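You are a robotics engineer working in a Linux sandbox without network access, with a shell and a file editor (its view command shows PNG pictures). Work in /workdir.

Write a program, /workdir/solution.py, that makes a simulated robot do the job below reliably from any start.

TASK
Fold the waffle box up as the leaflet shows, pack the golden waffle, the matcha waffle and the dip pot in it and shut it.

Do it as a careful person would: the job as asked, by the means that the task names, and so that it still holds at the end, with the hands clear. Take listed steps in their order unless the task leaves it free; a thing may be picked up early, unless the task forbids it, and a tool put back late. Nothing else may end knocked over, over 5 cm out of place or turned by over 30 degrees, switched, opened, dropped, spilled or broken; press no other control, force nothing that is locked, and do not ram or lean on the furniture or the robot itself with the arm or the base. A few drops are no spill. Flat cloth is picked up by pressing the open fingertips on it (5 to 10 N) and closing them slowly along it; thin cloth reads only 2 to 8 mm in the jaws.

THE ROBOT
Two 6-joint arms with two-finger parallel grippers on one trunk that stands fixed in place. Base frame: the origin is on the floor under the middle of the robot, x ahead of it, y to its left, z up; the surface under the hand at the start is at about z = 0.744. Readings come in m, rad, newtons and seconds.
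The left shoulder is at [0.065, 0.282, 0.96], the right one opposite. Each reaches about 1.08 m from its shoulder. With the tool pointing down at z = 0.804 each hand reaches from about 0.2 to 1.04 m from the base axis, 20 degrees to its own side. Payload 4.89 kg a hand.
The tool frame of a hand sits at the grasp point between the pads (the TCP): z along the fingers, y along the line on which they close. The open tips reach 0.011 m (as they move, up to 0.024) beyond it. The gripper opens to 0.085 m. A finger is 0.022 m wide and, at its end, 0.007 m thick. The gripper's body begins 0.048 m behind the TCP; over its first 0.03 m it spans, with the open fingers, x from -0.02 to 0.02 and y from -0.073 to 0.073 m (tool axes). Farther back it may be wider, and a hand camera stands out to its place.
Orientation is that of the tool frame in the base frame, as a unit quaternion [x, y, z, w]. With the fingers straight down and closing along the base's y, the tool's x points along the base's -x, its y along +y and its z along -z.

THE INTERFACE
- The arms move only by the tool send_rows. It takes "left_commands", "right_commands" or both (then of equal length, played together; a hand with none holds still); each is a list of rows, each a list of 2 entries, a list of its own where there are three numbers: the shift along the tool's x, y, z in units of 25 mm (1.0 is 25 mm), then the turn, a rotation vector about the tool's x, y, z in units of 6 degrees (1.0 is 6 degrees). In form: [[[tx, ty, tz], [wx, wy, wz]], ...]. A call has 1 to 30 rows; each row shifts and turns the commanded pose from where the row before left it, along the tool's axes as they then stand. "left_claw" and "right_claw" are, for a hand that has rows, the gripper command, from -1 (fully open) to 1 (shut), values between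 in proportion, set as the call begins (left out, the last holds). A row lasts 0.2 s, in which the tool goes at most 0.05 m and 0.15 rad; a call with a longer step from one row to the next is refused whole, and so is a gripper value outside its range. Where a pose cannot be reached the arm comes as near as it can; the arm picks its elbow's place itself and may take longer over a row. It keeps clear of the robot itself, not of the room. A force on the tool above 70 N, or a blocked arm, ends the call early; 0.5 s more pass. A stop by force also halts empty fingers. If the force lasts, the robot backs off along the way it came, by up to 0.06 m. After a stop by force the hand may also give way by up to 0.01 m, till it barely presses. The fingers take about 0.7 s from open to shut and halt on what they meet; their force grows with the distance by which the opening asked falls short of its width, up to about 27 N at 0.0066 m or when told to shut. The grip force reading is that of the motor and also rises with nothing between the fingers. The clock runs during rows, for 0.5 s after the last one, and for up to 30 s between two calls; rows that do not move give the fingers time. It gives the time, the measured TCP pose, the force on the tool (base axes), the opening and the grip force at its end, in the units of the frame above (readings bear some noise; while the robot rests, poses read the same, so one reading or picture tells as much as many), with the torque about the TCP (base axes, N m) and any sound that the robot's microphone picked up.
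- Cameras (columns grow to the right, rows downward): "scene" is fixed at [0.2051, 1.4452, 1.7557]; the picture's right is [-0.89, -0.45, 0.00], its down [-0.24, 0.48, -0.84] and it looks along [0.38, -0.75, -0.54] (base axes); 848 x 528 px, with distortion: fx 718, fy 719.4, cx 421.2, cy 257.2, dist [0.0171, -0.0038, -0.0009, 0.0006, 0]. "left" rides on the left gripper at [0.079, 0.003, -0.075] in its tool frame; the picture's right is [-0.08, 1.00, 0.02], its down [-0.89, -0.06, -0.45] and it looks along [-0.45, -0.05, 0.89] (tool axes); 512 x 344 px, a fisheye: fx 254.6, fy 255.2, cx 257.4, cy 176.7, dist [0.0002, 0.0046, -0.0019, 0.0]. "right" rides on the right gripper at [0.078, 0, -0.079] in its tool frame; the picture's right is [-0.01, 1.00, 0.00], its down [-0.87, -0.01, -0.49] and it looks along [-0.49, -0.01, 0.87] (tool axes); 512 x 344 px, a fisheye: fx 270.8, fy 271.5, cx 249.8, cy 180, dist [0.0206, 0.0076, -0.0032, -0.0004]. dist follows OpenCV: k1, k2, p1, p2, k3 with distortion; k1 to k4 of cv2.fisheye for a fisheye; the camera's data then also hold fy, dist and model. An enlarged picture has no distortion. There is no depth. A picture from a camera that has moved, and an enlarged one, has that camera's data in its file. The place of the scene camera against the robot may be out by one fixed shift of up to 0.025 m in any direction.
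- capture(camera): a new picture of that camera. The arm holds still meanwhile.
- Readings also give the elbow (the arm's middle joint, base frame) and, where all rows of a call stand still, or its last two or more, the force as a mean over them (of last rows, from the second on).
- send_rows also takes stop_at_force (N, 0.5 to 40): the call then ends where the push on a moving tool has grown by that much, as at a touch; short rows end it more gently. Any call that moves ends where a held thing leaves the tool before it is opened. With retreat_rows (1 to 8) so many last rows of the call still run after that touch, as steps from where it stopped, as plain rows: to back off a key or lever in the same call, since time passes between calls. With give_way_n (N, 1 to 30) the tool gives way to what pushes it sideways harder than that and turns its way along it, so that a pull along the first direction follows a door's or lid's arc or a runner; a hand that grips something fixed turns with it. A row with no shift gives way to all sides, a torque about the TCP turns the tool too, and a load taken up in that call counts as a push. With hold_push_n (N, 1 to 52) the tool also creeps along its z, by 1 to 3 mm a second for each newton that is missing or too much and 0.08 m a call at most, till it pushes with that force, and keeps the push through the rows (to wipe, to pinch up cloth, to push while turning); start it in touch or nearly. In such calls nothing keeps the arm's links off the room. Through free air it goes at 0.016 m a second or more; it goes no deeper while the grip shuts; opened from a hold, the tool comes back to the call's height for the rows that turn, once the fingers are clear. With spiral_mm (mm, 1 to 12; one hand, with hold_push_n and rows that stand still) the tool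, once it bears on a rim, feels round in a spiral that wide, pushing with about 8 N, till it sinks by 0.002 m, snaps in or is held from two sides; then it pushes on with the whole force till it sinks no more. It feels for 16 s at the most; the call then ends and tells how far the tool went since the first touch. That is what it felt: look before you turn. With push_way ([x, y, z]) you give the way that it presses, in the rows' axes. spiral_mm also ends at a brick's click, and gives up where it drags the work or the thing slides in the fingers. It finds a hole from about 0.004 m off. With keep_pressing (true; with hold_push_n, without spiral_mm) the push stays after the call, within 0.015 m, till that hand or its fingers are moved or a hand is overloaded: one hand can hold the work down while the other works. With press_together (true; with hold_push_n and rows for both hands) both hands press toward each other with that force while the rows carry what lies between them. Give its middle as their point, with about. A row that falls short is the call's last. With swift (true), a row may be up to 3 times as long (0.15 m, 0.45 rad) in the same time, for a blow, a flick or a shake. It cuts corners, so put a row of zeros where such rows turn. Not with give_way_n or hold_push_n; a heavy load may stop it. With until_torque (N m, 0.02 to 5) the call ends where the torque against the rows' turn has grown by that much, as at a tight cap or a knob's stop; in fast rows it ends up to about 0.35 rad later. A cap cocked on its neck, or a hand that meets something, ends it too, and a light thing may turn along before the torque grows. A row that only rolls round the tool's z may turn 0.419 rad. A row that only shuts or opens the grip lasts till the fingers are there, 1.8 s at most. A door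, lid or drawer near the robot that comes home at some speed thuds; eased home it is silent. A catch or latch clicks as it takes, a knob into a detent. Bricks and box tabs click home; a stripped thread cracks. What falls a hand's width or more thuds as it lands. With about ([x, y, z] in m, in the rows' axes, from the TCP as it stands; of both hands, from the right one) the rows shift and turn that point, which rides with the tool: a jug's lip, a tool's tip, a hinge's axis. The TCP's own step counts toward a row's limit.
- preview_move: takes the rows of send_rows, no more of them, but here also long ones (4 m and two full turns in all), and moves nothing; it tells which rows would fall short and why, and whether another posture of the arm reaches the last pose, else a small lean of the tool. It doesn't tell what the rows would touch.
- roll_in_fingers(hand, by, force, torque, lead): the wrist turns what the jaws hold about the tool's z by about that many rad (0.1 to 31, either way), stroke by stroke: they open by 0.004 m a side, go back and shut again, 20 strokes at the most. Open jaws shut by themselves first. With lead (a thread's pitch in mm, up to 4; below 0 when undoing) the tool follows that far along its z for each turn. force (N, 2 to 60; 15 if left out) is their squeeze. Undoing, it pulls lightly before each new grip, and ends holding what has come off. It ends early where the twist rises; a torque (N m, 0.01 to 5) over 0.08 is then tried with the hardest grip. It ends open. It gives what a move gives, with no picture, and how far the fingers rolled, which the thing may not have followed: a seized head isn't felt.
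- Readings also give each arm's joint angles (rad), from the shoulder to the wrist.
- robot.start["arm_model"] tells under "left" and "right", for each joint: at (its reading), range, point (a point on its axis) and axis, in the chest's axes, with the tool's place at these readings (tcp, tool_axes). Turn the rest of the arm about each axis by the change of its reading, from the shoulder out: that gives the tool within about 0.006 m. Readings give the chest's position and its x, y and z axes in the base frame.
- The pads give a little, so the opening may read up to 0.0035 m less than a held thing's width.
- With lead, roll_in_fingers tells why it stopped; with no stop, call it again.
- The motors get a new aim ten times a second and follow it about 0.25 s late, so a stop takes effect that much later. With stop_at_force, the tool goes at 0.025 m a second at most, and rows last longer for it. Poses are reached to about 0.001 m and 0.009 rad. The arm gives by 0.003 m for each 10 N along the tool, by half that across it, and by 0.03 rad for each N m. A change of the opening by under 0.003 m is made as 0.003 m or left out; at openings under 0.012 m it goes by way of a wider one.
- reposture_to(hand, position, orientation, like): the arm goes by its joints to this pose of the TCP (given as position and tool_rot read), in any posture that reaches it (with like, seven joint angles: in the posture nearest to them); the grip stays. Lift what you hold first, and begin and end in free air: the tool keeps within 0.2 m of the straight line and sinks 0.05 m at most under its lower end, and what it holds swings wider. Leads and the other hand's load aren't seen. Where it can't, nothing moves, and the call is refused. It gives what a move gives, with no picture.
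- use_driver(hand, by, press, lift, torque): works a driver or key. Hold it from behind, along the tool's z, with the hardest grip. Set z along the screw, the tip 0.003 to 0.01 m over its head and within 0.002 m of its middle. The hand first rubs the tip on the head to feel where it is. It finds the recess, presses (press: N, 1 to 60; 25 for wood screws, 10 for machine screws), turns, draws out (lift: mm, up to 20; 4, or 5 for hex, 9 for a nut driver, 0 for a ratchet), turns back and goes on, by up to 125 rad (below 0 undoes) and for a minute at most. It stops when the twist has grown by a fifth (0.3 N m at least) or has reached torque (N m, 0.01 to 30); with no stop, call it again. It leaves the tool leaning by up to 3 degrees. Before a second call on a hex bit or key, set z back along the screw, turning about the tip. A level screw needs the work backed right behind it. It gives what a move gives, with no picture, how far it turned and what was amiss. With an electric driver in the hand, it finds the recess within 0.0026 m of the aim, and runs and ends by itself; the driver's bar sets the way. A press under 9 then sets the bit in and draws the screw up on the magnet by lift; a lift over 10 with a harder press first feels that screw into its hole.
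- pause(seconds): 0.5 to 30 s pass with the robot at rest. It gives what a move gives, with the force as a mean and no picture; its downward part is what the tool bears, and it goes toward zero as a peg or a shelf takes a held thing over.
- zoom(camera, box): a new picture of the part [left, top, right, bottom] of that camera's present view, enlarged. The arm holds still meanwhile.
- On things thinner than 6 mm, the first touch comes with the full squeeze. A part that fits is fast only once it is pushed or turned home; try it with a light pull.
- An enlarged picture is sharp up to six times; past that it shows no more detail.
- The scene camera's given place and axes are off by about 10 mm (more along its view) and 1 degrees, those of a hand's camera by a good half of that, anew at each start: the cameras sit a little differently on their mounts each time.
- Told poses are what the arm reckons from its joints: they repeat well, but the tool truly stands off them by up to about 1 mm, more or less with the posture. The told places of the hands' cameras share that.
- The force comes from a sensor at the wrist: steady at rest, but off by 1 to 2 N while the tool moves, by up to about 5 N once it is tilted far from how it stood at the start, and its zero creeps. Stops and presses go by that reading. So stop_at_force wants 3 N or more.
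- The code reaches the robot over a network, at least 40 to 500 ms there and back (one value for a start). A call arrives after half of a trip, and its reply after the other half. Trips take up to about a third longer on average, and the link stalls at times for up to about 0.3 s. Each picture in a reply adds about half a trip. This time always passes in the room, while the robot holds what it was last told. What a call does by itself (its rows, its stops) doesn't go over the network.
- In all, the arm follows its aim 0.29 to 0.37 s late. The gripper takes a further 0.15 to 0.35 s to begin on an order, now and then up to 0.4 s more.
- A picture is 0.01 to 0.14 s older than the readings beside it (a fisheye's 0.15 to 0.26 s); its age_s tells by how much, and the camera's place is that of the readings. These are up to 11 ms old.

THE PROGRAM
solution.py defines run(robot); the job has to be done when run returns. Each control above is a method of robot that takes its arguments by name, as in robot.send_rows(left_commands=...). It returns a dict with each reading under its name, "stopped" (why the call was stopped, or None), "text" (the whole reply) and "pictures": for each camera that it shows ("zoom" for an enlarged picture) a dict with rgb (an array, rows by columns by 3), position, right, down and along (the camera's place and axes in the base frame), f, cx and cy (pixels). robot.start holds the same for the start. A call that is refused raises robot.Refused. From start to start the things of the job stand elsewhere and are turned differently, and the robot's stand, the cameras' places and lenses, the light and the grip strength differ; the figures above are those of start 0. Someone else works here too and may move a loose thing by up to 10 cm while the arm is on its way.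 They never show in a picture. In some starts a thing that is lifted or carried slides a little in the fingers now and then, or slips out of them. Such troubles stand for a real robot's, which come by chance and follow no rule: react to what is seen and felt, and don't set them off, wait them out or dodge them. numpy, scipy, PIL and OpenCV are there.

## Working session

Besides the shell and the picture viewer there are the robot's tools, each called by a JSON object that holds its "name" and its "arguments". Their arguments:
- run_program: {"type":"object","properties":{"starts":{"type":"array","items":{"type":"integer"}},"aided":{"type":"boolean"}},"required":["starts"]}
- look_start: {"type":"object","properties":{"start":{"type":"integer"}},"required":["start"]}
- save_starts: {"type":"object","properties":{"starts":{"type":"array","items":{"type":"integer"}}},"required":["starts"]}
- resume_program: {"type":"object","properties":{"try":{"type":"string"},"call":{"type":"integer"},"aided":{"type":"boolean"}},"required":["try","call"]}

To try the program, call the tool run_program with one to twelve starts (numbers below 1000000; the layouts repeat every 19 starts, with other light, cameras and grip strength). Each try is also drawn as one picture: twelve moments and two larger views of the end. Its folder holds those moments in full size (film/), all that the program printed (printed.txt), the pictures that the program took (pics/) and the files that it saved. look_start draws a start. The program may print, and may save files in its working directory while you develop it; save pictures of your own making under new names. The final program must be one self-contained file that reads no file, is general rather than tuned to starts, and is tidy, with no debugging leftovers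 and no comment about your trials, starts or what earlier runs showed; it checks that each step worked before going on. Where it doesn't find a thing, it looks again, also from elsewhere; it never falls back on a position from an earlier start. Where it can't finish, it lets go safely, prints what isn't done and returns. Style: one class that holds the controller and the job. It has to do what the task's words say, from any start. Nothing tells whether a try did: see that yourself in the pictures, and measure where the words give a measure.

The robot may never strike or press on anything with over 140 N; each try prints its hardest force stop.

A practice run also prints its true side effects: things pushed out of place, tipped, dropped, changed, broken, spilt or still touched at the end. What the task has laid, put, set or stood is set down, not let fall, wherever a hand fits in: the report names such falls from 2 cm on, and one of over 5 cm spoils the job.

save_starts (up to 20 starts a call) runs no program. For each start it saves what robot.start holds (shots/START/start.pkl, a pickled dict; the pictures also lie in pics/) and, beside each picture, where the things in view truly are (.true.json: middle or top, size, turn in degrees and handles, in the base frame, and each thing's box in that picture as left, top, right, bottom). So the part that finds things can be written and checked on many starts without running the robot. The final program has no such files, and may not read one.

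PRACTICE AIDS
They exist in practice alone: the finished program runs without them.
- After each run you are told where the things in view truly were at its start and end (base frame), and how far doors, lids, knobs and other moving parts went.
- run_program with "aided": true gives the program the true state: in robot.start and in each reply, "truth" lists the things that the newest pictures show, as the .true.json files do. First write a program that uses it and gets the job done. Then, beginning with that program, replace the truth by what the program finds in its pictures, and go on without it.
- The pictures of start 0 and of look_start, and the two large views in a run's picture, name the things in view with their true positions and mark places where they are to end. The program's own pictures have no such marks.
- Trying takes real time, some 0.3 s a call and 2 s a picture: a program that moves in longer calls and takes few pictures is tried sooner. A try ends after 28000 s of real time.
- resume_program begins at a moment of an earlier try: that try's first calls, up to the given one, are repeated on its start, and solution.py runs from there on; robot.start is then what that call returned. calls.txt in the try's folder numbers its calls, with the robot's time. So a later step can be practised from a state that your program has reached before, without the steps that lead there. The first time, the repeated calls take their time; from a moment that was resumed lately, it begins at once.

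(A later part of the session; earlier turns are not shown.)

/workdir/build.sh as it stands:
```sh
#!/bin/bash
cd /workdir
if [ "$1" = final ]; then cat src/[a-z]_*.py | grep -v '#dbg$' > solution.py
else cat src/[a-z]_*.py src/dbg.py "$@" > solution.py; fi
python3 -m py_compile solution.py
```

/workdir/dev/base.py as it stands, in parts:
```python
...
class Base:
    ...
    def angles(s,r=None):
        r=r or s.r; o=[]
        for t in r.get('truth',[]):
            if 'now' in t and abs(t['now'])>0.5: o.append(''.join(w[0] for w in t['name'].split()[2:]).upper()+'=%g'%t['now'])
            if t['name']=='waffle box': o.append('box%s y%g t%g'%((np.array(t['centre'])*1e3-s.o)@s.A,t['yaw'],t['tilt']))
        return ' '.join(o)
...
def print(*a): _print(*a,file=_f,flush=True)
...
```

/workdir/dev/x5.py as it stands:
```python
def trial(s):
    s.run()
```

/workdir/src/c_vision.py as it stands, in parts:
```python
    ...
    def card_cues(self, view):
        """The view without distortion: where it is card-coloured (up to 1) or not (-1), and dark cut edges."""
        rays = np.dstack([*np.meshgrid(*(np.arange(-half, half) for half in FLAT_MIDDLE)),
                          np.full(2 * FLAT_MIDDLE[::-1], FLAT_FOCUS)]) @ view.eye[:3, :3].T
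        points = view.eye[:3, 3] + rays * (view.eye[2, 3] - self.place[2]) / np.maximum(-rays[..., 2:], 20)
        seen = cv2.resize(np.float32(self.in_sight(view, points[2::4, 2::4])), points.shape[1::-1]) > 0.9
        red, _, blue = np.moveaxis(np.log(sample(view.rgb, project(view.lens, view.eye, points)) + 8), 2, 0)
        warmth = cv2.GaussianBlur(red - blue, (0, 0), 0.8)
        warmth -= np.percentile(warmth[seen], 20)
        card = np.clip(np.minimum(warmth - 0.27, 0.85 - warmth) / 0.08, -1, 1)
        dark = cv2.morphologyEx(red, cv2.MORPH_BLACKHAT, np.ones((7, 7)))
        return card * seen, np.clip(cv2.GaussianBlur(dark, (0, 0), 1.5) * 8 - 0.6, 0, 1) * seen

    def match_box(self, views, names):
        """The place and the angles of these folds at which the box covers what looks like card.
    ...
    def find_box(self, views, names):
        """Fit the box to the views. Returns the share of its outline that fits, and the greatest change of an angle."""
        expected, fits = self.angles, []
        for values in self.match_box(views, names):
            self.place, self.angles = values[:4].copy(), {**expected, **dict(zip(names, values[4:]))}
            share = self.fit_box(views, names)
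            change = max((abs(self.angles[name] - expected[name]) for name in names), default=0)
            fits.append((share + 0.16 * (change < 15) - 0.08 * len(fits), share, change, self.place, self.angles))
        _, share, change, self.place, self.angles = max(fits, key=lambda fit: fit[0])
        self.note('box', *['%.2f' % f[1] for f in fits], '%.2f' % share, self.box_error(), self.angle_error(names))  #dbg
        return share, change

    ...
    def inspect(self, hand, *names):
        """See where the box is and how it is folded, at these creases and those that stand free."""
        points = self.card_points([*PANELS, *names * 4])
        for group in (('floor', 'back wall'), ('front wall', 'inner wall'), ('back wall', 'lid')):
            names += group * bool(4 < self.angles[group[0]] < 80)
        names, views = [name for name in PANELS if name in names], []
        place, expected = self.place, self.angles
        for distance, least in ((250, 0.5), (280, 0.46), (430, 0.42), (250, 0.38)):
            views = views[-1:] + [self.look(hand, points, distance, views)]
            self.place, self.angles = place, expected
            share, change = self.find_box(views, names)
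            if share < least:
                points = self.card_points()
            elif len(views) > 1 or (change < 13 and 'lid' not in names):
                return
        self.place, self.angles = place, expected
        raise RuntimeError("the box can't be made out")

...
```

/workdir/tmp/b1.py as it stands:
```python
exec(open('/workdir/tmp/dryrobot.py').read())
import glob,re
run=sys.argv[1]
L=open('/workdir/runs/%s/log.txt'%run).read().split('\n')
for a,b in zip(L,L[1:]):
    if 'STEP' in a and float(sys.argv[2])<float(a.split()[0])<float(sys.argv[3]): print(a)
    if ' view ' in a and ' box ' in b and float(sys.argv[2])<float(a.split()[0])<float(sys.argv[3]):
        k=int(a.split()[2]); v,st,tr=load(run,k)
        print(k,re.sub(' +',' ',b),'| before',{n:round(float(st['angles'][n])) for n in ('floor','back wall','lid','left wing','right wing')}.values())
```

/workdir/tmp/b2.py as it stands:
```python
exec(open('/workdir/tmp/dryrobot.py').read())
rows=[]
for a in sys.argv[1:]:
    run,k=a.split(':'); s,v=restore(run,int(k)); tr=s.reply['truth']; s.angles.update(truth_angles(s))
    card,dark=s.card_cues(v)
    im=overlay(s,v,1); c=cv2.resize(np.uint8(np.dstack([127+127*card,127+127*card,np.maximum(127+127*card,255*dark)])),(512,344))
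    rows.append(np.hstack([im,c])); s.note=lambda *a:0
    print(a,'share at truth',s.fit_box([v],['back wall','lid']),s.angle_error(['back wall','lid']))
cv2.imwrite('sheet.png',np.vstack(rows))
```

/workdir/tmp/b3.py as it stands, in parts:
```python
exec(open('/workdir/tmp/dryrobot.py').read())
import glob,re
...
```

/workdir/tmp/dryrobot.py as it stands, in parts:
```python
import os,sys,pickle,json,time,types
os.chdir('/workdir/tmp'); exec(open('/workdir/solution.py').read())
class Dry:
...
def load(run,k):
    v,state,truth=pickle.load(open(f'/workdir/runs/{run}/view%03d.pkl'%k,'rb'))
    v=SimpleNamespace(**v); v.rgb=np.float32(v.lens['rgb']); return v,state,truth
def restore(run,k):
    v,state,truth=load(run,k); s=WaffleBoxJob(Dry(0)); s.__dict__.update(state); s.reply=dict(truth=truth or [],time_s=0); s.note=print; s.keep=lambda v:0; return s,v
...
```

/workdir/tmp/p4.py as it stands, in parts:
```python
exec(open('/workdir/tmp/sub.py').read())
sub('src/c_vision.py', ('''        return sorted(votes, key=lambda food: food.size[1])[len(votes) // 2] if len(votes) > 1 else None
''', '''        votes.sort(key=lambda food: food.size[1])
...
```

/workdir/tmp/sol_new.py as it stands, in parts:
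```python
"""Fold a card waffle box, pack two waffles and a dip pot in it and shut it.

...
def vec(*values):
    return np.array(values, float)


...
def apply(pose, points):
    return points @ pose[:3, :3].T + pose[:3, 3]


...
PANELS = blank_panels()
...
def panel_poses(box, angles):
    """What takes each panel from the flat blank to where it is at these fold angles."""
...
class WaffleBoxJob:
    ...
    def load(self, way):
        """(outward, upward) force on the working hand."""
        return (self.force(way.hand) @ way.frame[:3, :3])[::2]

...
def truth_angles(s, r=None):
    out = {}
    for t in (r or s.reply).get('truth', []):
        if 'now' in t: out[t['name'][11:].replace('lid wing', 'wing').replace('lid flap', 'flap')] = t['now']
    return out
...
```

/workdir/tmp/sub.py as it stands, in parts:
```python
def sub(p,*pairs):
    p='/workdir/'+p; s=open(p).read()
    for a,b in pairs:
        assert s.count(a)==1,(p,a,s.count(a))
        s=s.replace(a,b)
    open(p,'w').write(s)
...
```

```bash
cd /workdir && cat src/e_fold.py src/g_run.py
```

```text
    # ------------------------------------------------------------------ folding

    def sweep(self, way, rows, width=0, **options):
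        self.run_path(way.hand, stroke(way, rows, width), **options)
        self.trace(way, width)  #dbg

    def enter(self, way, row, width=0):
        """Come to the first row of a stroke through free air."""
        self.travel(way.hand, self.box @ stroke(way, [row], width)[0], width)

    def reached(self, way, width=0):
        """(distance outside the crease, height) of the working spot."""
        return apply(inv(way.frame), self.spot(way.hand, working_spot(way, width)))[::2]

    def load(self, way):
        """(outward, upward) force on the working hand."""
        return (self.force(way.hand) @ way.frame[:3, :3])[::2]

    def feel_edge(self, way, distance, force):
        """Press the outer pad on the table and against the card's edge, this far outside the crease.

        Where the table ends close by, its height is felt on the card, and the pad stays just above it.
        Trues up the way by what is felt, and returns how far the hand aims into the card.
        """
        brink = abs(apply(inv(level(self.corner)) @ self.box @ way.frame, distance * X)[0]) < 16
        out, top = (distance - 9, 3) if brink else (distance + 7, 0)
        self.note('brink') if brink else 0  #dbg
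        self.enter(way, (distance + 7, 70, 6), way.width)
        self.sweep(way, [(out, top + 8, 6)], way.width, stop_at_force=6)
        for up in (-2.5, -4.5, -6.5):
            self.sweep(way, [(out, top + up, 6)], way.width, step=3)
            if self.load(way)[1] > 2:
                break
        way.frame = way.frame @ rigid(np.clip(self.reached(way, way.width)[1] - top + 0.6, -2, 2) * Z)
        up = -0.4 if brink else -1.6 if self.load(way)[1] > 2 else -3
        if brink:
            self.sweep(way, [(out, 8, 6), (distance + 7, 8, 6), (distance + 7, up, 6)], way.width, step=4)
        out = distance - 2.5
        self.sweep(way, [(distance + 5, up, 6), (out, up, 6)], way.width, step=3)
        for _ in range(3):
            if self.load(way)[0] < 0.85 * force:
                out -= min(4, (force - self.load(way)[0]) / 2.4)
                self.sweep(way, [(out, up, 6)], way.width, step=3)
        felt = self.reached(way, way.width)[0]
        if self.load(way)[0] < 0.6 * force:
            raise RuntimeError("the pad doesn't feel the card's edge")
        way.frame = way.frame @ rigid(vec(felt - distance, 0, brink))
        return felt - out

    def lifts(self, name):
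        """The ways to lift a flat panel by its far edge and fold it over."""
        panel = PANELS[name]
        outs, alongs = ((panel.corners - panel.hinge) @ turn(Z, heading(panel.out))).T[:2]
        depth, ends = outs.max(), alongs[outs > outs.max() - 1]
        rows = [(depth + 7, 70, 6), (depth + 7, 0, 6), lifting(depth, 60), lifting(depth, 120), (-20, 22, 0)]
        ways = self.strokes(name, rows, 45, shifts=ends.mean() + np.ptp(ends) * vec(0, -0.27, 0.27))
        for way in ways:
            way.depth = depth
        return ways

    def fold_up(self, name, hold, top=None, seconds=0):
        """Lift a flat panel by its edge and fold it over; press it on to the top angle to set the crease."""
        def creasing(angle):
            return *chain((depth - 10 - 7 * cos(angle), angle), (1.5, angle - 90), (7, 0), (1.3, -90)), 0

        def pressed_to():
            out, up = self.reached(way)
            return heading(vec(out - 7, up - 0.2)) + 2

        way = self.team_up(self.lifts(name), hold, **{name: top or 120})
        depth, preload = way.depth, 8
        if self.angles[name] < 12:
            preload = self.feel_edge(way, depth, (15 if hold is ON_FLOOR else 12) + 4 * self.retries) + 1.5
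            self.sweep(way, [lifting(depth, angle, preload) for angle in range(4, 53, 12)]
                       + [lifting(depth, 35, 2), lifting(depth, 20, -2), (depth + 7, 8, 6)], 45)
        elif self.angles[name] < 50:
            self.enter(way, (depth + 7, 70, 6), 45)
        if self.angles[name] < 50:
            self.sweep(way, [(depth + 5, 0, 6), lifting(depth, 0, 0)], 45, step=15)
            self.sweep(way, [lifting(depth, angle, preload) for angle in range(0, 121, 10)], 45, wait=2)
            self.sweep(way, [*((*chain((depth - 8, angle)), 6) for angle in range(105, 44, -15)), (depth, 75, 6)], 45)
            self.angles[name] = 62
        if top:
            self.enter(way, (depth + 12, 75, 0))
            self.sweep(way, [(depth + 12, 20, 0), *map(creasing, np.linspace(60, top, 9))], wait=2)
            aim = top
            for _ in range(4):
                if pressed_to() < top - 1.5:
                    aim += min(top - pressed_to(), 5)
                    self.sweep(way, [creasing(aim)])
            for share in (0.15, 0.25, 0.6):
                self.pause(share * seconds)
                self.note('pressed to %.1f' % pressed_to())  #dbg
                if pressed_to() > top + 0.7:
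                    aim += top - pressed_to()
                    self.sweep(way, [creasing(aim)], wait=0)
            self.sweep(way, [*map(creasing, np.linspace(top, 80, 6)), (25, 85, 0)])
            self.angles[name] = 88
        self.check(way.hand, name, 75 if top else 45)

    def fold_ear(self, name):
        """Swing an ear of a standing side round into the box, far enough for it to stay, and right the side."""
        sx, sy = np.sign(PANELS[name].hinge[:2])
        arms = {hand: apply(inv(self.box), ARM_BASE * MIRROR[hand]) for hand in HANDS}

        def pushing(way, angle, gap=0, height=None):
            height = height or np.interp(angle, (0, 90), (12, 17))  # rising, to keep the ear's corner off the card
            along, normal = vec(-sx * sin(angle), sy * cos(angle), 0), vec(sx * cos(angle), sy * sin(angle), 0)
            rotation = (turn(np.cross(Z, arms[way.hand]), np.interp(angle, (0, 120), (way.lean, way.late_lean)))
                        @ turn(np.cross(Z, normal), 15) @ turn(Z, way.roll) @ DOWN)
            return fingertip(vec(sx * 91.5, sy * 73.3, height) + 45 * along + (1.5 + gap) * normal, normal, rotation)

        ways = [SimpleNamespace(hand=hand, roll=roll, lean=lean, late_lean=late_lean, width=0,
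                                cost=lean / 5 + late_lean / 3 + abs(cos(roll)))
                for hand, roll, (lean, late_lean) in product(HANDS, range(0, 360, 45),
                                                             ((0, 0), (15, 0), (0, 12), (15, 12), (25, 12), (8, 24)))]
        for way in ways:
            way.poses = [pushing(way, -30, 12, 85), pushing(way, -30, 12), *(pushing(way, a) for a in (20, 60, 105, 148))]
        way = self.team_up(ways, ON_FLOOR, **{name: 148})
        self.travel(way.hand, self.box @ way.poses[0], 0)
        self.run_path(way.hand, [way.poses[1]], stop_at_force=6)
        self.run_path(way.hand, [pushing(way, angle) for angle in range(-30, 91, 15)], stop_at_force=15)
        self.log('ear 90', way.hand)  #dbg
        self.run_path(way.hand, [pushing(way, angle) for angle in np.linspace(100, 148, 5)])
        self.pause(6)
        self.log('ear top', way.hand)  #dbg
        beside = [rigid(-55 * sy * Y) @ pushing(way, 0, gap, height) for gap, height in ((18, 42), (-2.5, 42), (18, 85))]
        self.run_path(way.hand, [*(pushing(way, angle) for angle in range(130, -31, -20)), beside[0]])
        self.log('ear off', way.hand)  #dbg
        self.run_path(way.hand, [beside[1]], step=4, wait=4)
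        self.log('side', way.hand)  #dbg
        self.run_path(way.hand, [beside[0]], step=2, wait=0)
        self.run_path(way.hand, [beside[2]])
        self.angles[name] = 85
        self.check(way.hand, name, 55)

    def break_wall(self, names, bends, rest):
        """Scoop up the far edge of a wall and the two panels on it, and bend them through these angles."""
        lengths = [abs(PANELS[name].corners[2, 1] - PANELS[name].hinge[1]) for name in names]
        edge = sum(lengths)
        under = [(edge - inward, up, tilt) for inward, up, tilt in (
            (3.7, 4.6, 14), (4.7, 10.6, 24), (6.7, 17.6, 36), (9.7, 23.6, 48), (15.7, 27.6, 55), (27.7, 30.6, 55))]
        arc = scooping(lengths - 21 * Z, bends)
        away = [(edge + 11, arc[0][1], 40), (edge + 11, arc[0][1] + 60, 30)]
        ways = self.strokes(names[0], [(edge + 7, 70, 6), (edge + 7, 0, 6), *under[2::2], *arc[::-4], *away], 45)
        way = self.team_up(ways, ON_FLOOR, **dict(zip(names, bends[-1])))
        self.feel_edge(way, edge, 11 + 3 * self.retries)
        self.angles.update(zip(names, rest))
        self.sweep(way, under, 45)
        self.sweep(way, arc, 45, step=20)
        self.sweep(way, arc[::-1] + away, 45, step=20)
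        self.check(way.hand, names[0], 20)

    def roll_front(self, names):
        """Stand the front wall up, roll it over the ears and push its tabs into their slots."""
        over = [(130, 110, 30), (130, 40, 35), (96.5, 36, 50)]
        for wall, bend, tilt in ((33, 18, 50), (50, 24, 42), (62, 32, 34), (70, 42, 26), (76, 57, 18), (81, 75, 10),
                                 (84, 92, 4)):
            over.append((*chain((53.1, wall), (6.7, wall + 0.45 * bend), (45, wall + bend), (1.5, wall + bend - 90),
                                (11, -tilt)), tilt))
        standing = self.angles['front wall'] > 78
        if standing:
            over = [(-36, 110, 4), (-36, 70, 4)]
        down = [(-36, 57, 4), (-40, 45, 4), (-41, 33, 2), (-39, 22, 0), (-35, 14, -4), (-29, 14, -4)]
        ways = self.strokes('front wall', over[::2] + down[2::2] + [(-10, 8, -4)], 0, rolls=(0, 180))
        way = self.team_up(ways, ON_FLOOR, **dict(zip(names, (88, 50, 60))))
        self.bear_down(OTHER[way.hand], 40)
        self.enter(way, over[0])
        self.angles.update(zip(names, (48, 50, 35)))
        self.sweep(way, over[1:], step=20)
        self.sweep(way, down, step=5)
        # The tabs rub on the floor: push them over it with a lift, then ease off and draw them down.
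        aim, across, draws = down[-1][0], 0, 0
        for force in (14, 19, 22, *np.arange(24, 40, 0.7)):
            aim += np.clip((force + self.load(way)[0]) / 2.2, 0, 7)
            self.sweep(way, [(aim, min(self.reached(way)[1] + 2.5, 23), -4)], step=1.2, wait=2)
            out = self.reached(way)[0]
            across += out > -19
            if self.clicks > 1 or out > -2 or (force < 20 and self.load(way)[0] > -3.5 and not standing):
                break
            if across > 2:
                self.sweep(way, [(out + 4.5, 17, -4), (out + 4.5, 7, -4), (out + 2, 13, -4)], step=2, wait=3)
                aim, across, draws = out + 2, 0, draws + 1
                if self.clicks > 1 or draws > 2:
                    break
        self.sweep(way, [(-32, 20, -4), (-32, 80, 0)], step=10)
        if self.clicks < 2:
            self.press_home(way)
        self.angles.update(zip(names, ROLLED))
        self.check(way.hand, 'front wall', 78)
        self.angles.update(zip(names, ROLLED))

    def press_home(self, way):
        """Press on the top of the rolled wall till its tabs click."""
        self.sweep(way, [(-7, 80, 0), (-7, 53, 0)], step=4)
        for force in (25, 35, 45, 55):
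            if self.clicks < 2:
                self.bear_down(way.hand, force)
        self.lift_off(way.hand, 30)
        self.angles.update(zip(FRONT, ROLLED))
        if not self.clicks and self.retries < 2:
            raise RuntimeError("the tabs don't click home")

    # ------------------------------------------------------------------ the job

    def back_off(self):
        """Take both hands away from the work, the one that holds the box last."""
        for hand in HANDS:
            if not self.holder or hand != self.holder.hand:
                with suppress(RuntimeError):
                    if self.spot(hand)[2] < 110:
                        self.lift_off(hand)
                with suppress(RuntimeError):
                    self.park(hand)
        self.let_go()

    def attempt(self, step, subject, *arguments):
        """Do a step; if it goes wrong, back off, see how things stand and try again."""
        self.subject = subject
        for self.retries in range(4):
            self.note('STEP', step.__name__, subject)  #dbg
            try:
                if self.retries:
                    self.back_off()
                    self.park('right')
                    self.inspect('left', *(name for name in np.ravel(subject) if name in PANELS))
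                return step(subject, *arguments)
            except RuntimeError as error:
                self.note('TROUBLE', error)  #dbg
                trouble = error
        raise trouble

    def steps(self):
        """The leaflet's folds in its order, then the packing and the lid."""
        near, far = self.near, OTHER[self.near]
        sides = sorted((near + ' side', far + ' side'),
                       key=lambda name: -min(15, self.pair(self.lifts(name), ON_FLOOR, {name: 151}, -40).score))
        return [*((self.fold_up, name, ON_FLOOR, 151, 12) for name in sides),
                *((self.fold_ear, f'{side} {end} ear') for end in ('back', 'front') for side in (far, near)),
                (self.break_wall, FRONT, [(15, 7, 15), (72, 12, 15)], (33, 3, 8)),
                (self.roll_front, FRONT),
                (self.break_wall, BACK, [(15, 5, 12), (66, 5, 15), (90, 25, 15)], (30, 5, 12)),
                *((self.fold_up, side + ' wing', ON_LID, 161, 6) for side in (near, far)),
                (self.fold_up, 'flap', ON_LID),
                *((step, name) for name in FOODS[:2] for step in (self.pack, self.push_aside)),
                (self.pack, FOODS[2]),
                (self.raise_lid, BACK),
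                (self.shut, BACK)]

    def run(self):
        """Do the job and leave the hands clear; tell what isn't done, if anything."""
        undone = None
        try:
            self.survey()
            undone = self.steps()
            while undone:
                self.attempt(*undone[0])
                del undone[0]
        except RuntimeError as error:
            words = [f"{step.__name__.replace('_', ' ')} ({', '.join(np.ravel(subject))})" for step, subject, *_ in undone or ()]
            print(f"Gave up because {error}. Not done: {'; '.join(words) or 'the whole job'}.")
        with suppress(RuntimeError):
            self.back_off()


def run(robot):
    WaffleBoxJob(robot).run()
```

```bash
cd /workdir && cat src/d_plan.py
```

```text
    # ------------------------------------------------------------------ sharing out the work

    @staticmethod
    def strokes(name, rows, width, rolls=(90, -90), shifts=(0,), hands=HANDS, leans=(0, -12, 12, -25, 25)):
        """The ways in which a hand can make a stroke across this panel's crease."""
        crease = level(np.r_[PANELS[name].hinge[:2], 0, heading(PANELS[name].out)])
        ways = [SimpleNamespace(hand=hand, frame=crease @ rigid(shift * Y), width=width, cost=abs(lean) / 3,
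                                grip=turn(X, lean) @ turn(Z, roll) @ DOWN)
                for hand, roll, lean, shift in product(hands, rolls, leans, shifts)]
        for way in ways:
            way.poses = stroke(way, rows, width)
        return ways

    def room_for(self, shape, card, skip):
        """Room at each pose of an arm whose first balls (skip) may touch the card; 25 is plenty."""
        table, *room = self.room_blocks()
        gaps = [self.clearance(shape, room), 2 * self.clearance(shape, self.food_blocks()),
                3 * self.clearance(shape, [table], skip=6), 3 * self.clearance(shape, card, skip=skip)]
        return np.minimum(np.min(gaps, 0), 25)

    def rank(self, ways, card):
        """The ways, the best first. A way may have partners, one of which the other hand is to take."""
        for way in ways:
            way.shape = arm_shape(way.hand, self.box @ np.array(way.poses), way.width)
            way.room = self.room_for(way.shape, card, 12).min()
            if hasattr(way, 'partners'):
                way.partner = self.rank(way.partners, card)[0]
                way.room = min(way.room, way.partner.room, 2 * arm_gaps(way.shape, way.partner.shape).min())
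        return sorted(ways, key=lambda way: way.cost - way.room)

    def held_angles(self, hold):
        """The angles that change when the box is held down so: held by its lid, the tray tips up."""
        tipped = max(self.angles['floor'], self.angles['back wall'] + self.angles['lid'] - 3)
        return {'floor': tipped, 'back wall': -3, 'lid': 0} if hold is ON_LID else {}

    def pair(self, ways, hold, folded, least):
        """The best way together with a pose in which the other hand holds the box, and their score."""
        held = self.held_angles(hold)
        stages = [self.card_blocks(**held, **dict(zip(folded, angles)))
                  for angles in np.linspace([self.angles[name] for name in folded], list(folded.values()), 6)]
        still = [blocks[0] for blocks in zip(*stages) if (blocks[0][0] == blocks[-1][0]).all()]
        swept = [block for blocks in zip(*stages) if (blocks[0][0] != blocks[-1][0]).any() for block in blocks]
        ways = self.rank(ways, still)
        best = SimpleNamespace(score=least, room=-np.inf)
        for hand in OTHER[ways[0].hand], ways[0].hand:
            own = [way for way in ways if way.hand != hand and way.room - way.cost + 5 > best.score]
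            if not own:
                continue
            poses = np.array([inv(self.box) @ self.pose(hand)] + [rigid(spot) @ pose for spot in hold.spots for pose in HOLDS])
            tips = poses[:, :3, 3] + TIP[2] * poses[:, :3, 2]
            shape = arm_shape(hand, self.box @ poses, 0)
            room = self.room_for(shape, still + swept, 6)
            costs = norm(tips - hold.spots.mean(0), axis=1) / 30 + 4 * (1 + poses[:, 2, 2])
            costs += self.retries * np.random.default_rng(self.retries).random(len(poses)) * 9
            costs[0] = -5 if self.holder and self.holder.hand == hand and self.holder.hold is hold else np.inf
            for way in own:
                off_line = abs(apply(inv(way.frame), tips)[:, 1]) / 4 if hold is ON_LID else 0
                total = costs + way.cost + off_line
                hopeful = np.flatnonzero(np.minimum(room, way.room) - total > best.score)
                if len(hopeful):
                    gaps = arm_gaps(SimpleNamespace(centres=shape.centres[hopeful], radii=shape.radii), way.shape)
                    gaps = np.minimum(np.minimum(gaps, room[hopeful]), way.room)
                    scores = gaps - total[hopeful] - 2 * np.maximum(10 - gaps, 0)
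                    k = scores.argmax()
                    if scores[k] > best.score:
                        best = SimpleNamespace(score=scores[k], room=gaps[k], way=way,
                                               hold=poses[hopeful[k]] if hopeful[k] else None)
                        best.why = way.room, room[hopeful[k]], hopeful[k]  #dbg
        return best

    def team_up(self, ways, hold, **folded):
        """Choose a way, and hold the box down with the other hand, clear of it and of the folded card."""
        plan = self.make_room(lambda least: self.pair(ways, hold, folded, least))
        self.note('team %s room %.0f cost %.0f hold %d' % (plan.way.hand, plan.room, plan.way.cost, plan.hold is not None), *(['(%.0f %.0f %d)' % plan.why] if plan.room < 15 else []))  #dbg
        hand = plan.way.hand
        if plan.hold is None:
            self.bear_down(OTHER[hand], hold.force)
        else:
            self.let_go()
            self.park(hand)
            self.hold_down(OTHER[hand], plan.hold, hold)
            self.find_held_box(hand)
        return plan.way

    def find_held_box(self, hand):
        before = self.box
        self.inspect(hand)
        if abs(apply(self.box - before, PANELS['floor'].corners)).max() > 20:
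            self.let_go()
            raise RuntimeError('the box has moved')

    def hold_down(self, hand, pose, hold):
        """Come down on card that the shut fingers touch in this pose, and push on it."""
        offset = vec(0, -35, 125) if hold is ON_LID else 65 * Z
        self.travel(hand, self.box @ rigid(offset) @ pose, 0)
        self.holder = SimpleNamespace(hand=hand, hold=hold, free={name: self.angles[name] for name in BACK[:2]})
        self.angles.update(self.held_angles(hold))
        self.run_path(hand, [rigid(6 * unit(offset)) @ pose], stop_at_force=7)
        outward = unit((self.aim[hand][:3, 3] - ARM_BASE * MIRROR[hand]) * (1, 1, 0)) @ self.box[:3, :3]
        self.run_path(hand, [pose, rigid(-(1.5 + hold.force / 4) * (Z + 0.18 * outward)) @ pose], step=4)
        self.bear_down(hand, hold.force)

    def bear_down(self, hand, force):
        """Bring a hand's push to this force, straight down."""
        for _ in range(4):
            excess = self.force(hand) - force * Z
            if norm(excess) > 3 and excess[2] > -0.8 * force:
                self.nudge(hand, excess / 3.1)
        self.log('press', hand)  #dbg
        if self.force(hand)[2] < force / 2:
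            raise RuntimeError(f'the {hand} hand finds nothing to press on')

    def lift_off(self, hand, height=80):
        """Ease a hand's push and raise it, as far as the room allows."""
        self.move({hand: [rigid(self.pose(hand)[:3, 3] + 3 * Z, self.aim[hand][:3, :3])]}, step=8, wait=0)
        poses = np.array([rigid(up * Z) @ self.aim[hand] for up in np.linspace(0, height, 9)])
        gaps = self.clearance(arm_shape(hand, poses, self.width(hand)), self.room_blocks()[1:])
        self.move({hand: poses[np.cumprod(gaps >= min(gaps[0], 0)) > 0][-1:]})

    def let_go(self):
        """Take away the hand that holds the box, and leave the tray standing flat."""
        if self.holder:
            hand = self.holder.hand
            self.park(OTHER[hand])
            if self.holder.hold is ON_LID:
                self.angles.update(self.holder.free)
            self.holder = None
            self.lift_off(hand)
        if self.angles['floor'] > 4:
            self.lower_tray()

    def lower_tray(self):
        """A tray that was tipped up may stay so, balanced by the lid; push its floor down."""
        rows = [(-30, 150, 12), (-50, 52 * np.tan(np.radians(self.angles['floor'])), 12)]
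        way = self.rank(self.strokes('back wall', rows, 0, rolls=(0, 180)), self.card_blocks())[0]
        self.note('tray %s room %.0f cost %.0f' % (way.hand, way.room, way.cost), self.box_error())  #dbg
        self.park(OTHER[way.hand])
        self.enter(way, rows[0])
        self.move({way.hand: [self.box @ pose for pose in stroke(way, [rows[1], (-52, 8, 12)])]}, stop_at_force=8)
        self.log('tray', way.hand)  #dbg
        self.angles['floor'] = 0
        self.sweep(way, rows[:1])
        self.inspect(way.hand)

    def awkwardness(self, place):
        """Grows as a place of the box lies far from an arm, askew to the table or near the counter."""
        reach = max(norm(apply(level(place), 60 * Y) - ARM_BASE * MIRROR[hand]) for hand in HANDS)
        along = apply(inv(level(self.corner)) @ level(place), 65 * Y)[1]
        return reach / 15 + abs(wrap(place[3] - self.corner[3], 180)) / 10 + max(0, 720 - along) / 25

    def other_places(self):
        """Places along the table's edge that the box can be slid to, the handiest first."""
        outline = vec(*product((-0.5, 0, 0.5), (-0.5, 0.5), (0, 1)))
        things = [apply(level(food.place), outline * food.size) for food in self.foods.values()]
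        things = np.concatenate(things + [apply(level(self.leaflet), np.linspace(-Y, Y, 12) * LEAFLET_WIDTH / 2)])
        card = self.card_blocks()

        def gap(place):
            return block_gaps(apply(self.box @ inv(level(place)), things), card).min()

        borne, margins = np.r_[PANELS['floor'].corners, [200 * Y]], vec(18, 18, 18, 18, 45)
        places, least = [], min(12, gap(self.place) - 2)
        for along, skew in product(range(300, 1000, 40), (-24, -12, 0, 12, 24)):
            yaw = skew + 90 - 90 * self.far
            middle = apply(level(self.corner), vec((margins - borne @ turn(Z, yaw)[0]).max(), along, 0))
            place = np.r_[middle[:2], self.place[2], self.place[3] + wrap(self.corner[3] + yaw - self.place[3])]
            if gap(place) > 35 and min(map(gap, np.linspace(self.place, place, 9))) > least:
                places.append(place)
        return sorted(places, key=self.awkwardness)

    def make_room(self, planner):
        """The planner's best plan. If it is cramped here and less so elsewhere, slide the box there first."""
        present, goal = planner(-40).score, None
        handles = [name for name in (self.near + ' side', OTHER[self.near] + ' side') if self.angles[name] > 70]
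        if handles:
            here, holder, best = self.place, self.holder, present - self.awkwardness(self.place) + 7
            self.holder = None
            for self.place in self.other_places():
                least = max(best + self.awkwardness(self.place), min(present, 18), -40)
                score = planner(least).score if least < 24 else least
                if score > least:
                    best, goal = score - self.awkwardness(self.place), self.place
            self.place, self.holder = here, holder
        if goal is not None:
            self.note('move by', goal - self.place, 'from %.0f' % present)  #dbg
            self.slide_box(handles[0], goal)
        plan = planner(-40)
        if plan.room < 0:
            raise RuntimeError('the hands have no room for it')
        return plan

    def slide_box(self, side, goal):
        """Pinch a standing side and slide the box to another place."""
        self.let_go()
        start = self.place.copy()
        moves = [inv(self.box) @ level(place) for place in np.linspace(start, goal, 8)]
        ways = self.strokes(side, [(1, 85, 0), (1, 34 if self.packed else 28, 0)], 0, shifts=(0, -30, 30))
        for way in ways:
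            way.poses += [move @ way.poses[1] for move in moves]
        way = self.rank(ways, [])[0]
        self.note('slide %s room %.0f cost %.0f' % (way.hand, way.room, way.cost))  #dbg
        if way.room < 0:
            raise RuntimeError('no hand can slide the box')
        self.park(OTHER[way.hand])
        self.find_held_box(way.hand)
        self.travel(way.hand, self.box @ way.poses[0], 40)
        self.run_path(way.hand, [way.poses[1]], stop_at_force=5)
        self.set_grip(way.hand, 0)
        self.run_path(way.hand, way.poses[2:], step=12)
        self.place += goal - start
        self.set_grip(way.hand, 40)
        self.nudge(way.hand, 60 * Z)
        self.find_held_box(way.hand)
```

```bash
cd /workdir && ./build.sh dev/x5.py && python3 tmp/b1.py 068_start118 0 5000 | tail -30
```

```text
1192 STEP fold_up flap
43 1228 box 0.39 0.44 0.39 true-est [0. 0.2 0.5] yaw -0.0 t0 BW 10/31 L 42/5 | before dict_values([0, 34, -2, 93, 99])
44 1240 box 0.43 0.45 0.43 true-est [-2.6 0.2 0.5] yaw 0.2 t0 BW 3/31 L 47/5 | before dict_values([0, 10, 42, 99, 99])
45 1248 box 0.43 0.45 0.43 true-est [-2.7 0.5 0.5] yaw 0.4 t0 BW -12/? L 102/? | before dict_values([0, 3, 47, 89, 98])
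46 1285 box 0.48 0.48 0.48 true-est [-0.3 12.9 45.5] yaw 0.1 t34  | before dict_values([87, -3, 0, 93, 99])
47 1295 box 0.41 0.41 0.41 true-est [-0.7 13.1 45.5] yaw 0.1 t34  | before dict_values([87, -3, 0, 93, 99])
48 1302 box 0.29 0.09 0.29 true-est [-0.8 73.6 45.5] yaw 0.4 t34  | before dict_values([87, -3, 0, 93, 96])
49 1311 box 0.47 0.47 0.47 true-est [-1.4 12.7 45.5] yaw -0.0 t34  | before dict_values([87, -3, 0, 93, 98])
50 1335 box 0.37 0.38 0.37 true-est [-1. 26.5 45.5] yaw -0.1 t34 F 18/58 | before dict_values([87, -3, 0, 93, 99])
51 1342 box 0.52 0.53 0.52 true-est [ 1.1 12.1 45.5] yaw 0.5 t34 F 58/58 | before dict_values([87, -3, 0, 94, 99])
1342 STEP pack golden waffle
52 1393 box 0.00 0.09 0.09 true-est [ 4.9 -7.2 39.5] yaw 4.9 t31  | before dict_values([0, -12, 102, 94, 99])
53 1403 box 0.04 0.10 0.04 true-est [ -5.2 -34.4 39.5] yaw -1.8 t31  | before dict_values([0, -12, 102, 94, 100])
54 1410 box 0.07 0.16 0.16 true-est [ 2.2 -28.2 39.5] yaw 1.1 t31  | before dict_values([0, -12, 102, 107, 99])
55 1420 box 0.08 0.35 0.35 true-est [ 1.6 0.1 39.5] yaw 0.2 t31  | before dict_values([0, -12, 102, 94, 101])
1420 STEP pack golden waffle
56 1437 box 0.00 0.00 0.00 true-est [ 1.5 -18.9 39.5] yaw 2.5 t31  | before dict_values([0, -12, 102, 94, 99])
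57 1448 box 0.05 0.06 0.05 true-est [-10.1 -21.5 39.5] yaw -4.9 t31  | before dict_values([0, -12, 102, 94, 99])
58 1454 box 0.18 0.09 0.18 true-est [ 2.1 -27.7 39.5] yaw 1.0 t31  | before dict_values([0, -12, 102, 98, 101])
59 1464 box 0.07 0.11 0.07 true-est [ 11. -12.5 39.5] yaw 13.3 t31  | before dict_values([0, -12, 102, 95, 101])
1464 STEP pack golden waffle
60 1478 box 0.00 0.00 0.00 true-est [ -1. -14.6 39.5] yaw 0.1 t31  | before dict_values([0, -12, 102, 94, 99])
61 1489 box 0.15 0.15 0.15 true-est [ -0.9 -15.6 39.5] yaw -0.9 t31  | before dict_values([0, -12, 102, 94, 103])
62 1494 box 0.26 0.26 0.26 true-est [-0.3 -9.6 39.5] yaw -0.6 t31  | before dict_values([0, -12, 102, 94, 98])
63 1505 box 0.25 0.25 0.25 true-est [-1.6 -9.8 39.5] yaw 0.9 t31  | before dict_values([0, -12, 102, 94, 101])
1505 STEP pack golden waffle
64 1516 box 0.00 0.00 0.00 true-est [ 3.2 -18.2 39.5] yaw 2.6 t31  | before dict_values([0, -12, 102, 94, 99])
65 1528 box 0.14 0.14 0.14 true-est [ -1. -15.8 39.5] yaw -1.1 t31  | before dict_values([0, -12, 102, 94, 102])
66 1534 box 0.25 0.25 0.25 true-est [-0.1 -9.4 39.5] yaw 0.0 t31  | before dict_values([0, -12, 102, 95, 98])
67 1544 box 0.22 0.22 0.22 true-est [-1.6 -9.2 39.5] yaw 1.0 t31  | before dict_values([0, -12, 102, 98, 101])
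```

```bash
cd /workdir && python3 tmp/b2.py 068_start118:39 068_start118:43 068_start118:44
```

```text
068_start118:39 share at truth 0.7514792899408284 BW 31/29 L 3/4
068_start118:43 share at truth 0.756838905775076 BW 34/31 L 0/5
068_start118:44 share at truth 0.7701149425287356 BW 31/31 L 5/5
```

View /workdir/tmp/sheet.png

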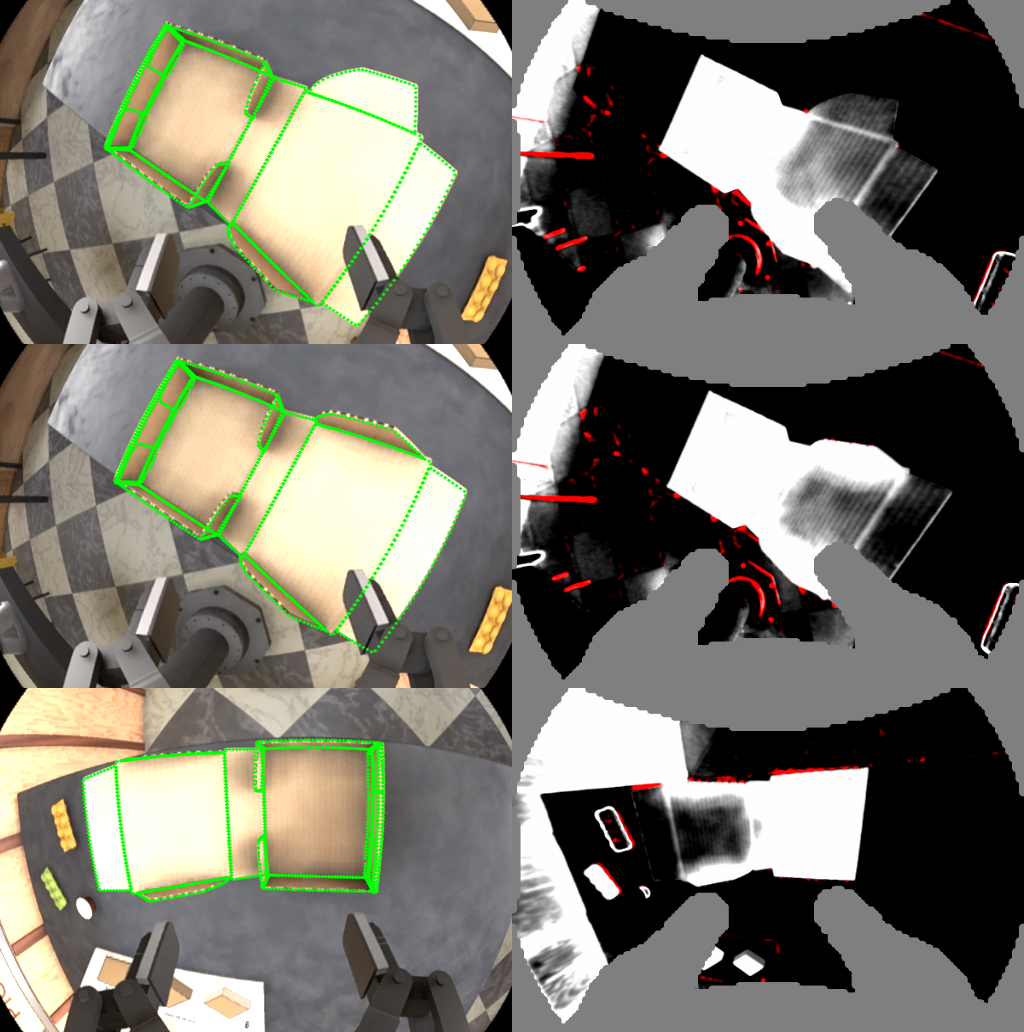

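```bash
cd /workdir && cp -r src tmp/src_068 && cat > tmp/ib.py <<'EOF'
# replay saved inspections: python3 ib.py tag part runglob
exec(open('/workdir/tmp/dryrobot.py').read().replace("'/workdir/solution.py'","os.environ.get('SOL','/workdir/solution.py')"))
import glob,re
ABB={''.join(w[0] for w in n.split()).upper():n for n in PANELS}
tag,part=sys.argv[1],int(sys.argv[2]); out=[]
runs=sorted(sum((glob.glob('/workdir/runs/'+g) for g in sys.argv[3:]),[]))
class More(Exception): pass
for d in (runs[part::2] if part<2 else runs):
    run=d.split('/')[-1]; L=[l for l in open(d+'/log.txt').read().split('\n') if ' >> ' not in l and ' travel' not in l]; groups=[]
    for i,(a,b) in enumerate(zip(L,L[1:])):
        if ' view ' in a and b.split()[1:2]==['box']:
            k=int(a.split()[2]); ab=re.findall(r'([A-Z]+) -?\d+/',b)
            if groups and groups[-1][0][-1]==k-1 and L[i-1].split()[1]=='box' and ab==groups[-1][1]: groups[-1][0].append(k)
            else: groups.append(([k],ab))
    for ks,ab in groups:
        s,_=restore(run,ks[0]); s.note=lambda *a:0; vs=[load(run,k) for k in ks]; it=iter(vs); used=[0]; shares=[]
        names=[('floor' if a=='F' and j==0 and 4<s.angles['floor'] else 'flap' if a=='F' else ABB[a]) for j,a in enumerate(ab)]
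        def look(*a):
            try: v=next(it)[0]
            except StopIteration: raise More
            used[0]+=1; return v
        s.look=look; fb=s.find_box
        def find(v,n): r=fb(v,n); shares.append(r[0]); return r
        s.find_box=find; st='ok'
        try: s.inspect('left',*names)
        except More: st='more'
        except RuntimeError: st='fail'
        ta={}; t=None
        for v in vs:
            s.reply['truth']=v[2] or []; ta.update(truth_angles(s)); t=s.truth('waffle box') or t
        if not t: continue
        if 'back wall' in ta and t['tilt']>3: ta['back wall']-=t['tilt']
        ta['floor']=t['tilt']
        e=norm((np.array(t['centre'])*1e3-apply(panel_poses(s.box,s.angles)['floor'],vec(0,-.8,1.5)))[:2])
        ae=max([(0,'')]+[(abs(s.angles[n]-ta[n]),n) for n in names if n in ta and n!='inner wall'])
        out.append((run,ks[0],len(ks),used[0],st,shares[-1],e,ae[0],ae[1]))
    pickle.dump(out,open(f'ib_{tag}{part}.pkl','wb'))
EOF
cat > tmp/ibs.py <<'EOF'
import pickle,sys,glob,numpy as np
def get(tag): return {r[:2]:r for f in glob.glob(f'/workdir/tmp/ib_{tag}[0-9].pkl') for r in pickle.load(open(f,'rb'))}
T=[get(t) for t in sys.argv[1:]]; keys=sorted(set.intersection(*map(set,T)))
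for t,R in zip(sys.argv[1:],T):
    A=np.array([R[k][5:8] for k in keys]); p=lambda a,q=(50,90,99,100):'/'.join('%.2f'%x for x in np.percentile(a,q))
    print(t,len(keys),'share',p(A[:,0],(1,10,50)),'err',p(A[:,1]),'ang',p(A[:,2]),{s:sum(R[k][4]==s for k in keys) for s in('more','fail')},'views',sum(R[k][3] for k in keys))
for k in keys:
    if any(R[k][6]>3.5 or R[k][7]>13 or R[k][4]=='fail' for R in T): print(k[0][1:3]+k[0][9:],k[1],' | '.join('%d %s %.2f e%.1f a%.0f %s'%R[k][3:] for R in T))
EOF
cp solution.py tmp/sol_old.py
python3 - <<'EOF'
exec(open('/workdir/tmp/sub.py').read())
sub('src/c_vision.py',
("""        warmth = cv2.GaussianBlur(red - blue, (0, 0), 0.8)
        warmth -= np.percentile(warmth[seen], 20)
        card = np.clip(np.minimum(warmth - 0.27, 0.85 - warmth) / 0.08, -1, 1)
""","""        warmth = cv2.GaussianBlur(red - blue, (0, 0), 0.8)
        warmth -= np.percentile(warmth[seen], 20)
        least = np.interp(np.exp(red), (235, 258), (0.23, 0))  # glare washes the colour out
        card = np.float32(np.clip(np.minimum(warmth - least, 0.9 - warmth) / 0.08, -1, 1))
"""),
("""        for values in self.match_box(views, names):
""","""        for values in (*self.match_box(views, names), np.r_[self.place, [expected[name] for name in names]]):
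"""))
sub('src/d_plan.py',
("""        return {'floor': tipped,""","""        return {'floor': min(tipped, 55),"""))
EOF
./build.sh dev/x5.py; cp solution.py tmp/sol_new.py
export OMP_NUM_THREADS=1
(SOL=/workdir/tmp/sol_old.py timeout 570 python3 tmp/ib.py old 2 068_start118 068_start101 &
SOL=/workdir/tmp/sol_new.py timeout 570 python3 tmp/ib.py new 2 068_start118 068_start101; wait); python3 tmp/ibs.py old new
```

```text
old 73 share 0.05/0.48/0.65 err 1.50/9.94/92.29/111.95 ang 0.80/3.11/33.55/96.93 {'more': 5, 'fail': 3} views 110
new 73 share 0.25/0.49/0.67 err 1.45/7.71/92.29/111.95 ang 0.85/2.92/4.02/4.67 {'more': 6, 'fail': 2} views 107
68101 19 1 ok 0.69 e84.6 a0  | 1 ok 0.69 e84.6 a0 
68101 31 1 ok 0.78 e41.9 a0  | 1 ok 0.79 e41.9 a0 
68118 19 1 ok 0.82 e112.0 a0  | 1 ok 0.82 e112.0 a0 
68118 37 1 ok 0.77 e4.7 a4 back wall | 1 ok 0.76 e4.7 a4 back wall
68118 38 1 ok 0.60 e3.9 a4 back wall | 1 ok 0.62 e3.9 a4 back wall
68118 41 1 ok 0.68 e3.8 a5 floor | 1 ok 0.78 e4.2 a5 back wall
68118 42 1 ok 0.73 e4.0 a2 left wing | 1 ok 0.74 e4.0 a2 left wing
68118 43 3 ok 0.43 e3.0 a97 lid | 2 ok 0.69 e1.0 a2 lid
68118 46 1 more 0.48 e59.5 a0  | 1 more 0.48 e59.5 a0 
68118 47 3 ok 0.47 e59.7 a0  | 2 ok 0.48 e59.2 a0 
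68118 52 4 fail 0.35 e9.9 a0  | 4 fail 0.35 e9.9 a0 
68118 56 4 fail 0.07 e9.9 a0  | 4 ok 0.39 e2.1 a0 
68118 60 4 fail 0.25 e9.9 a0  | 4 fail 0.25 e9.9 a0 
68118 64 1 more 0.00 e17.7 a0  | 1 more 0.36 e1.9 a0 
68118 65 3 more 0.24 e8.6 a0  | 3 more 0.23 e8.4 a0 
```

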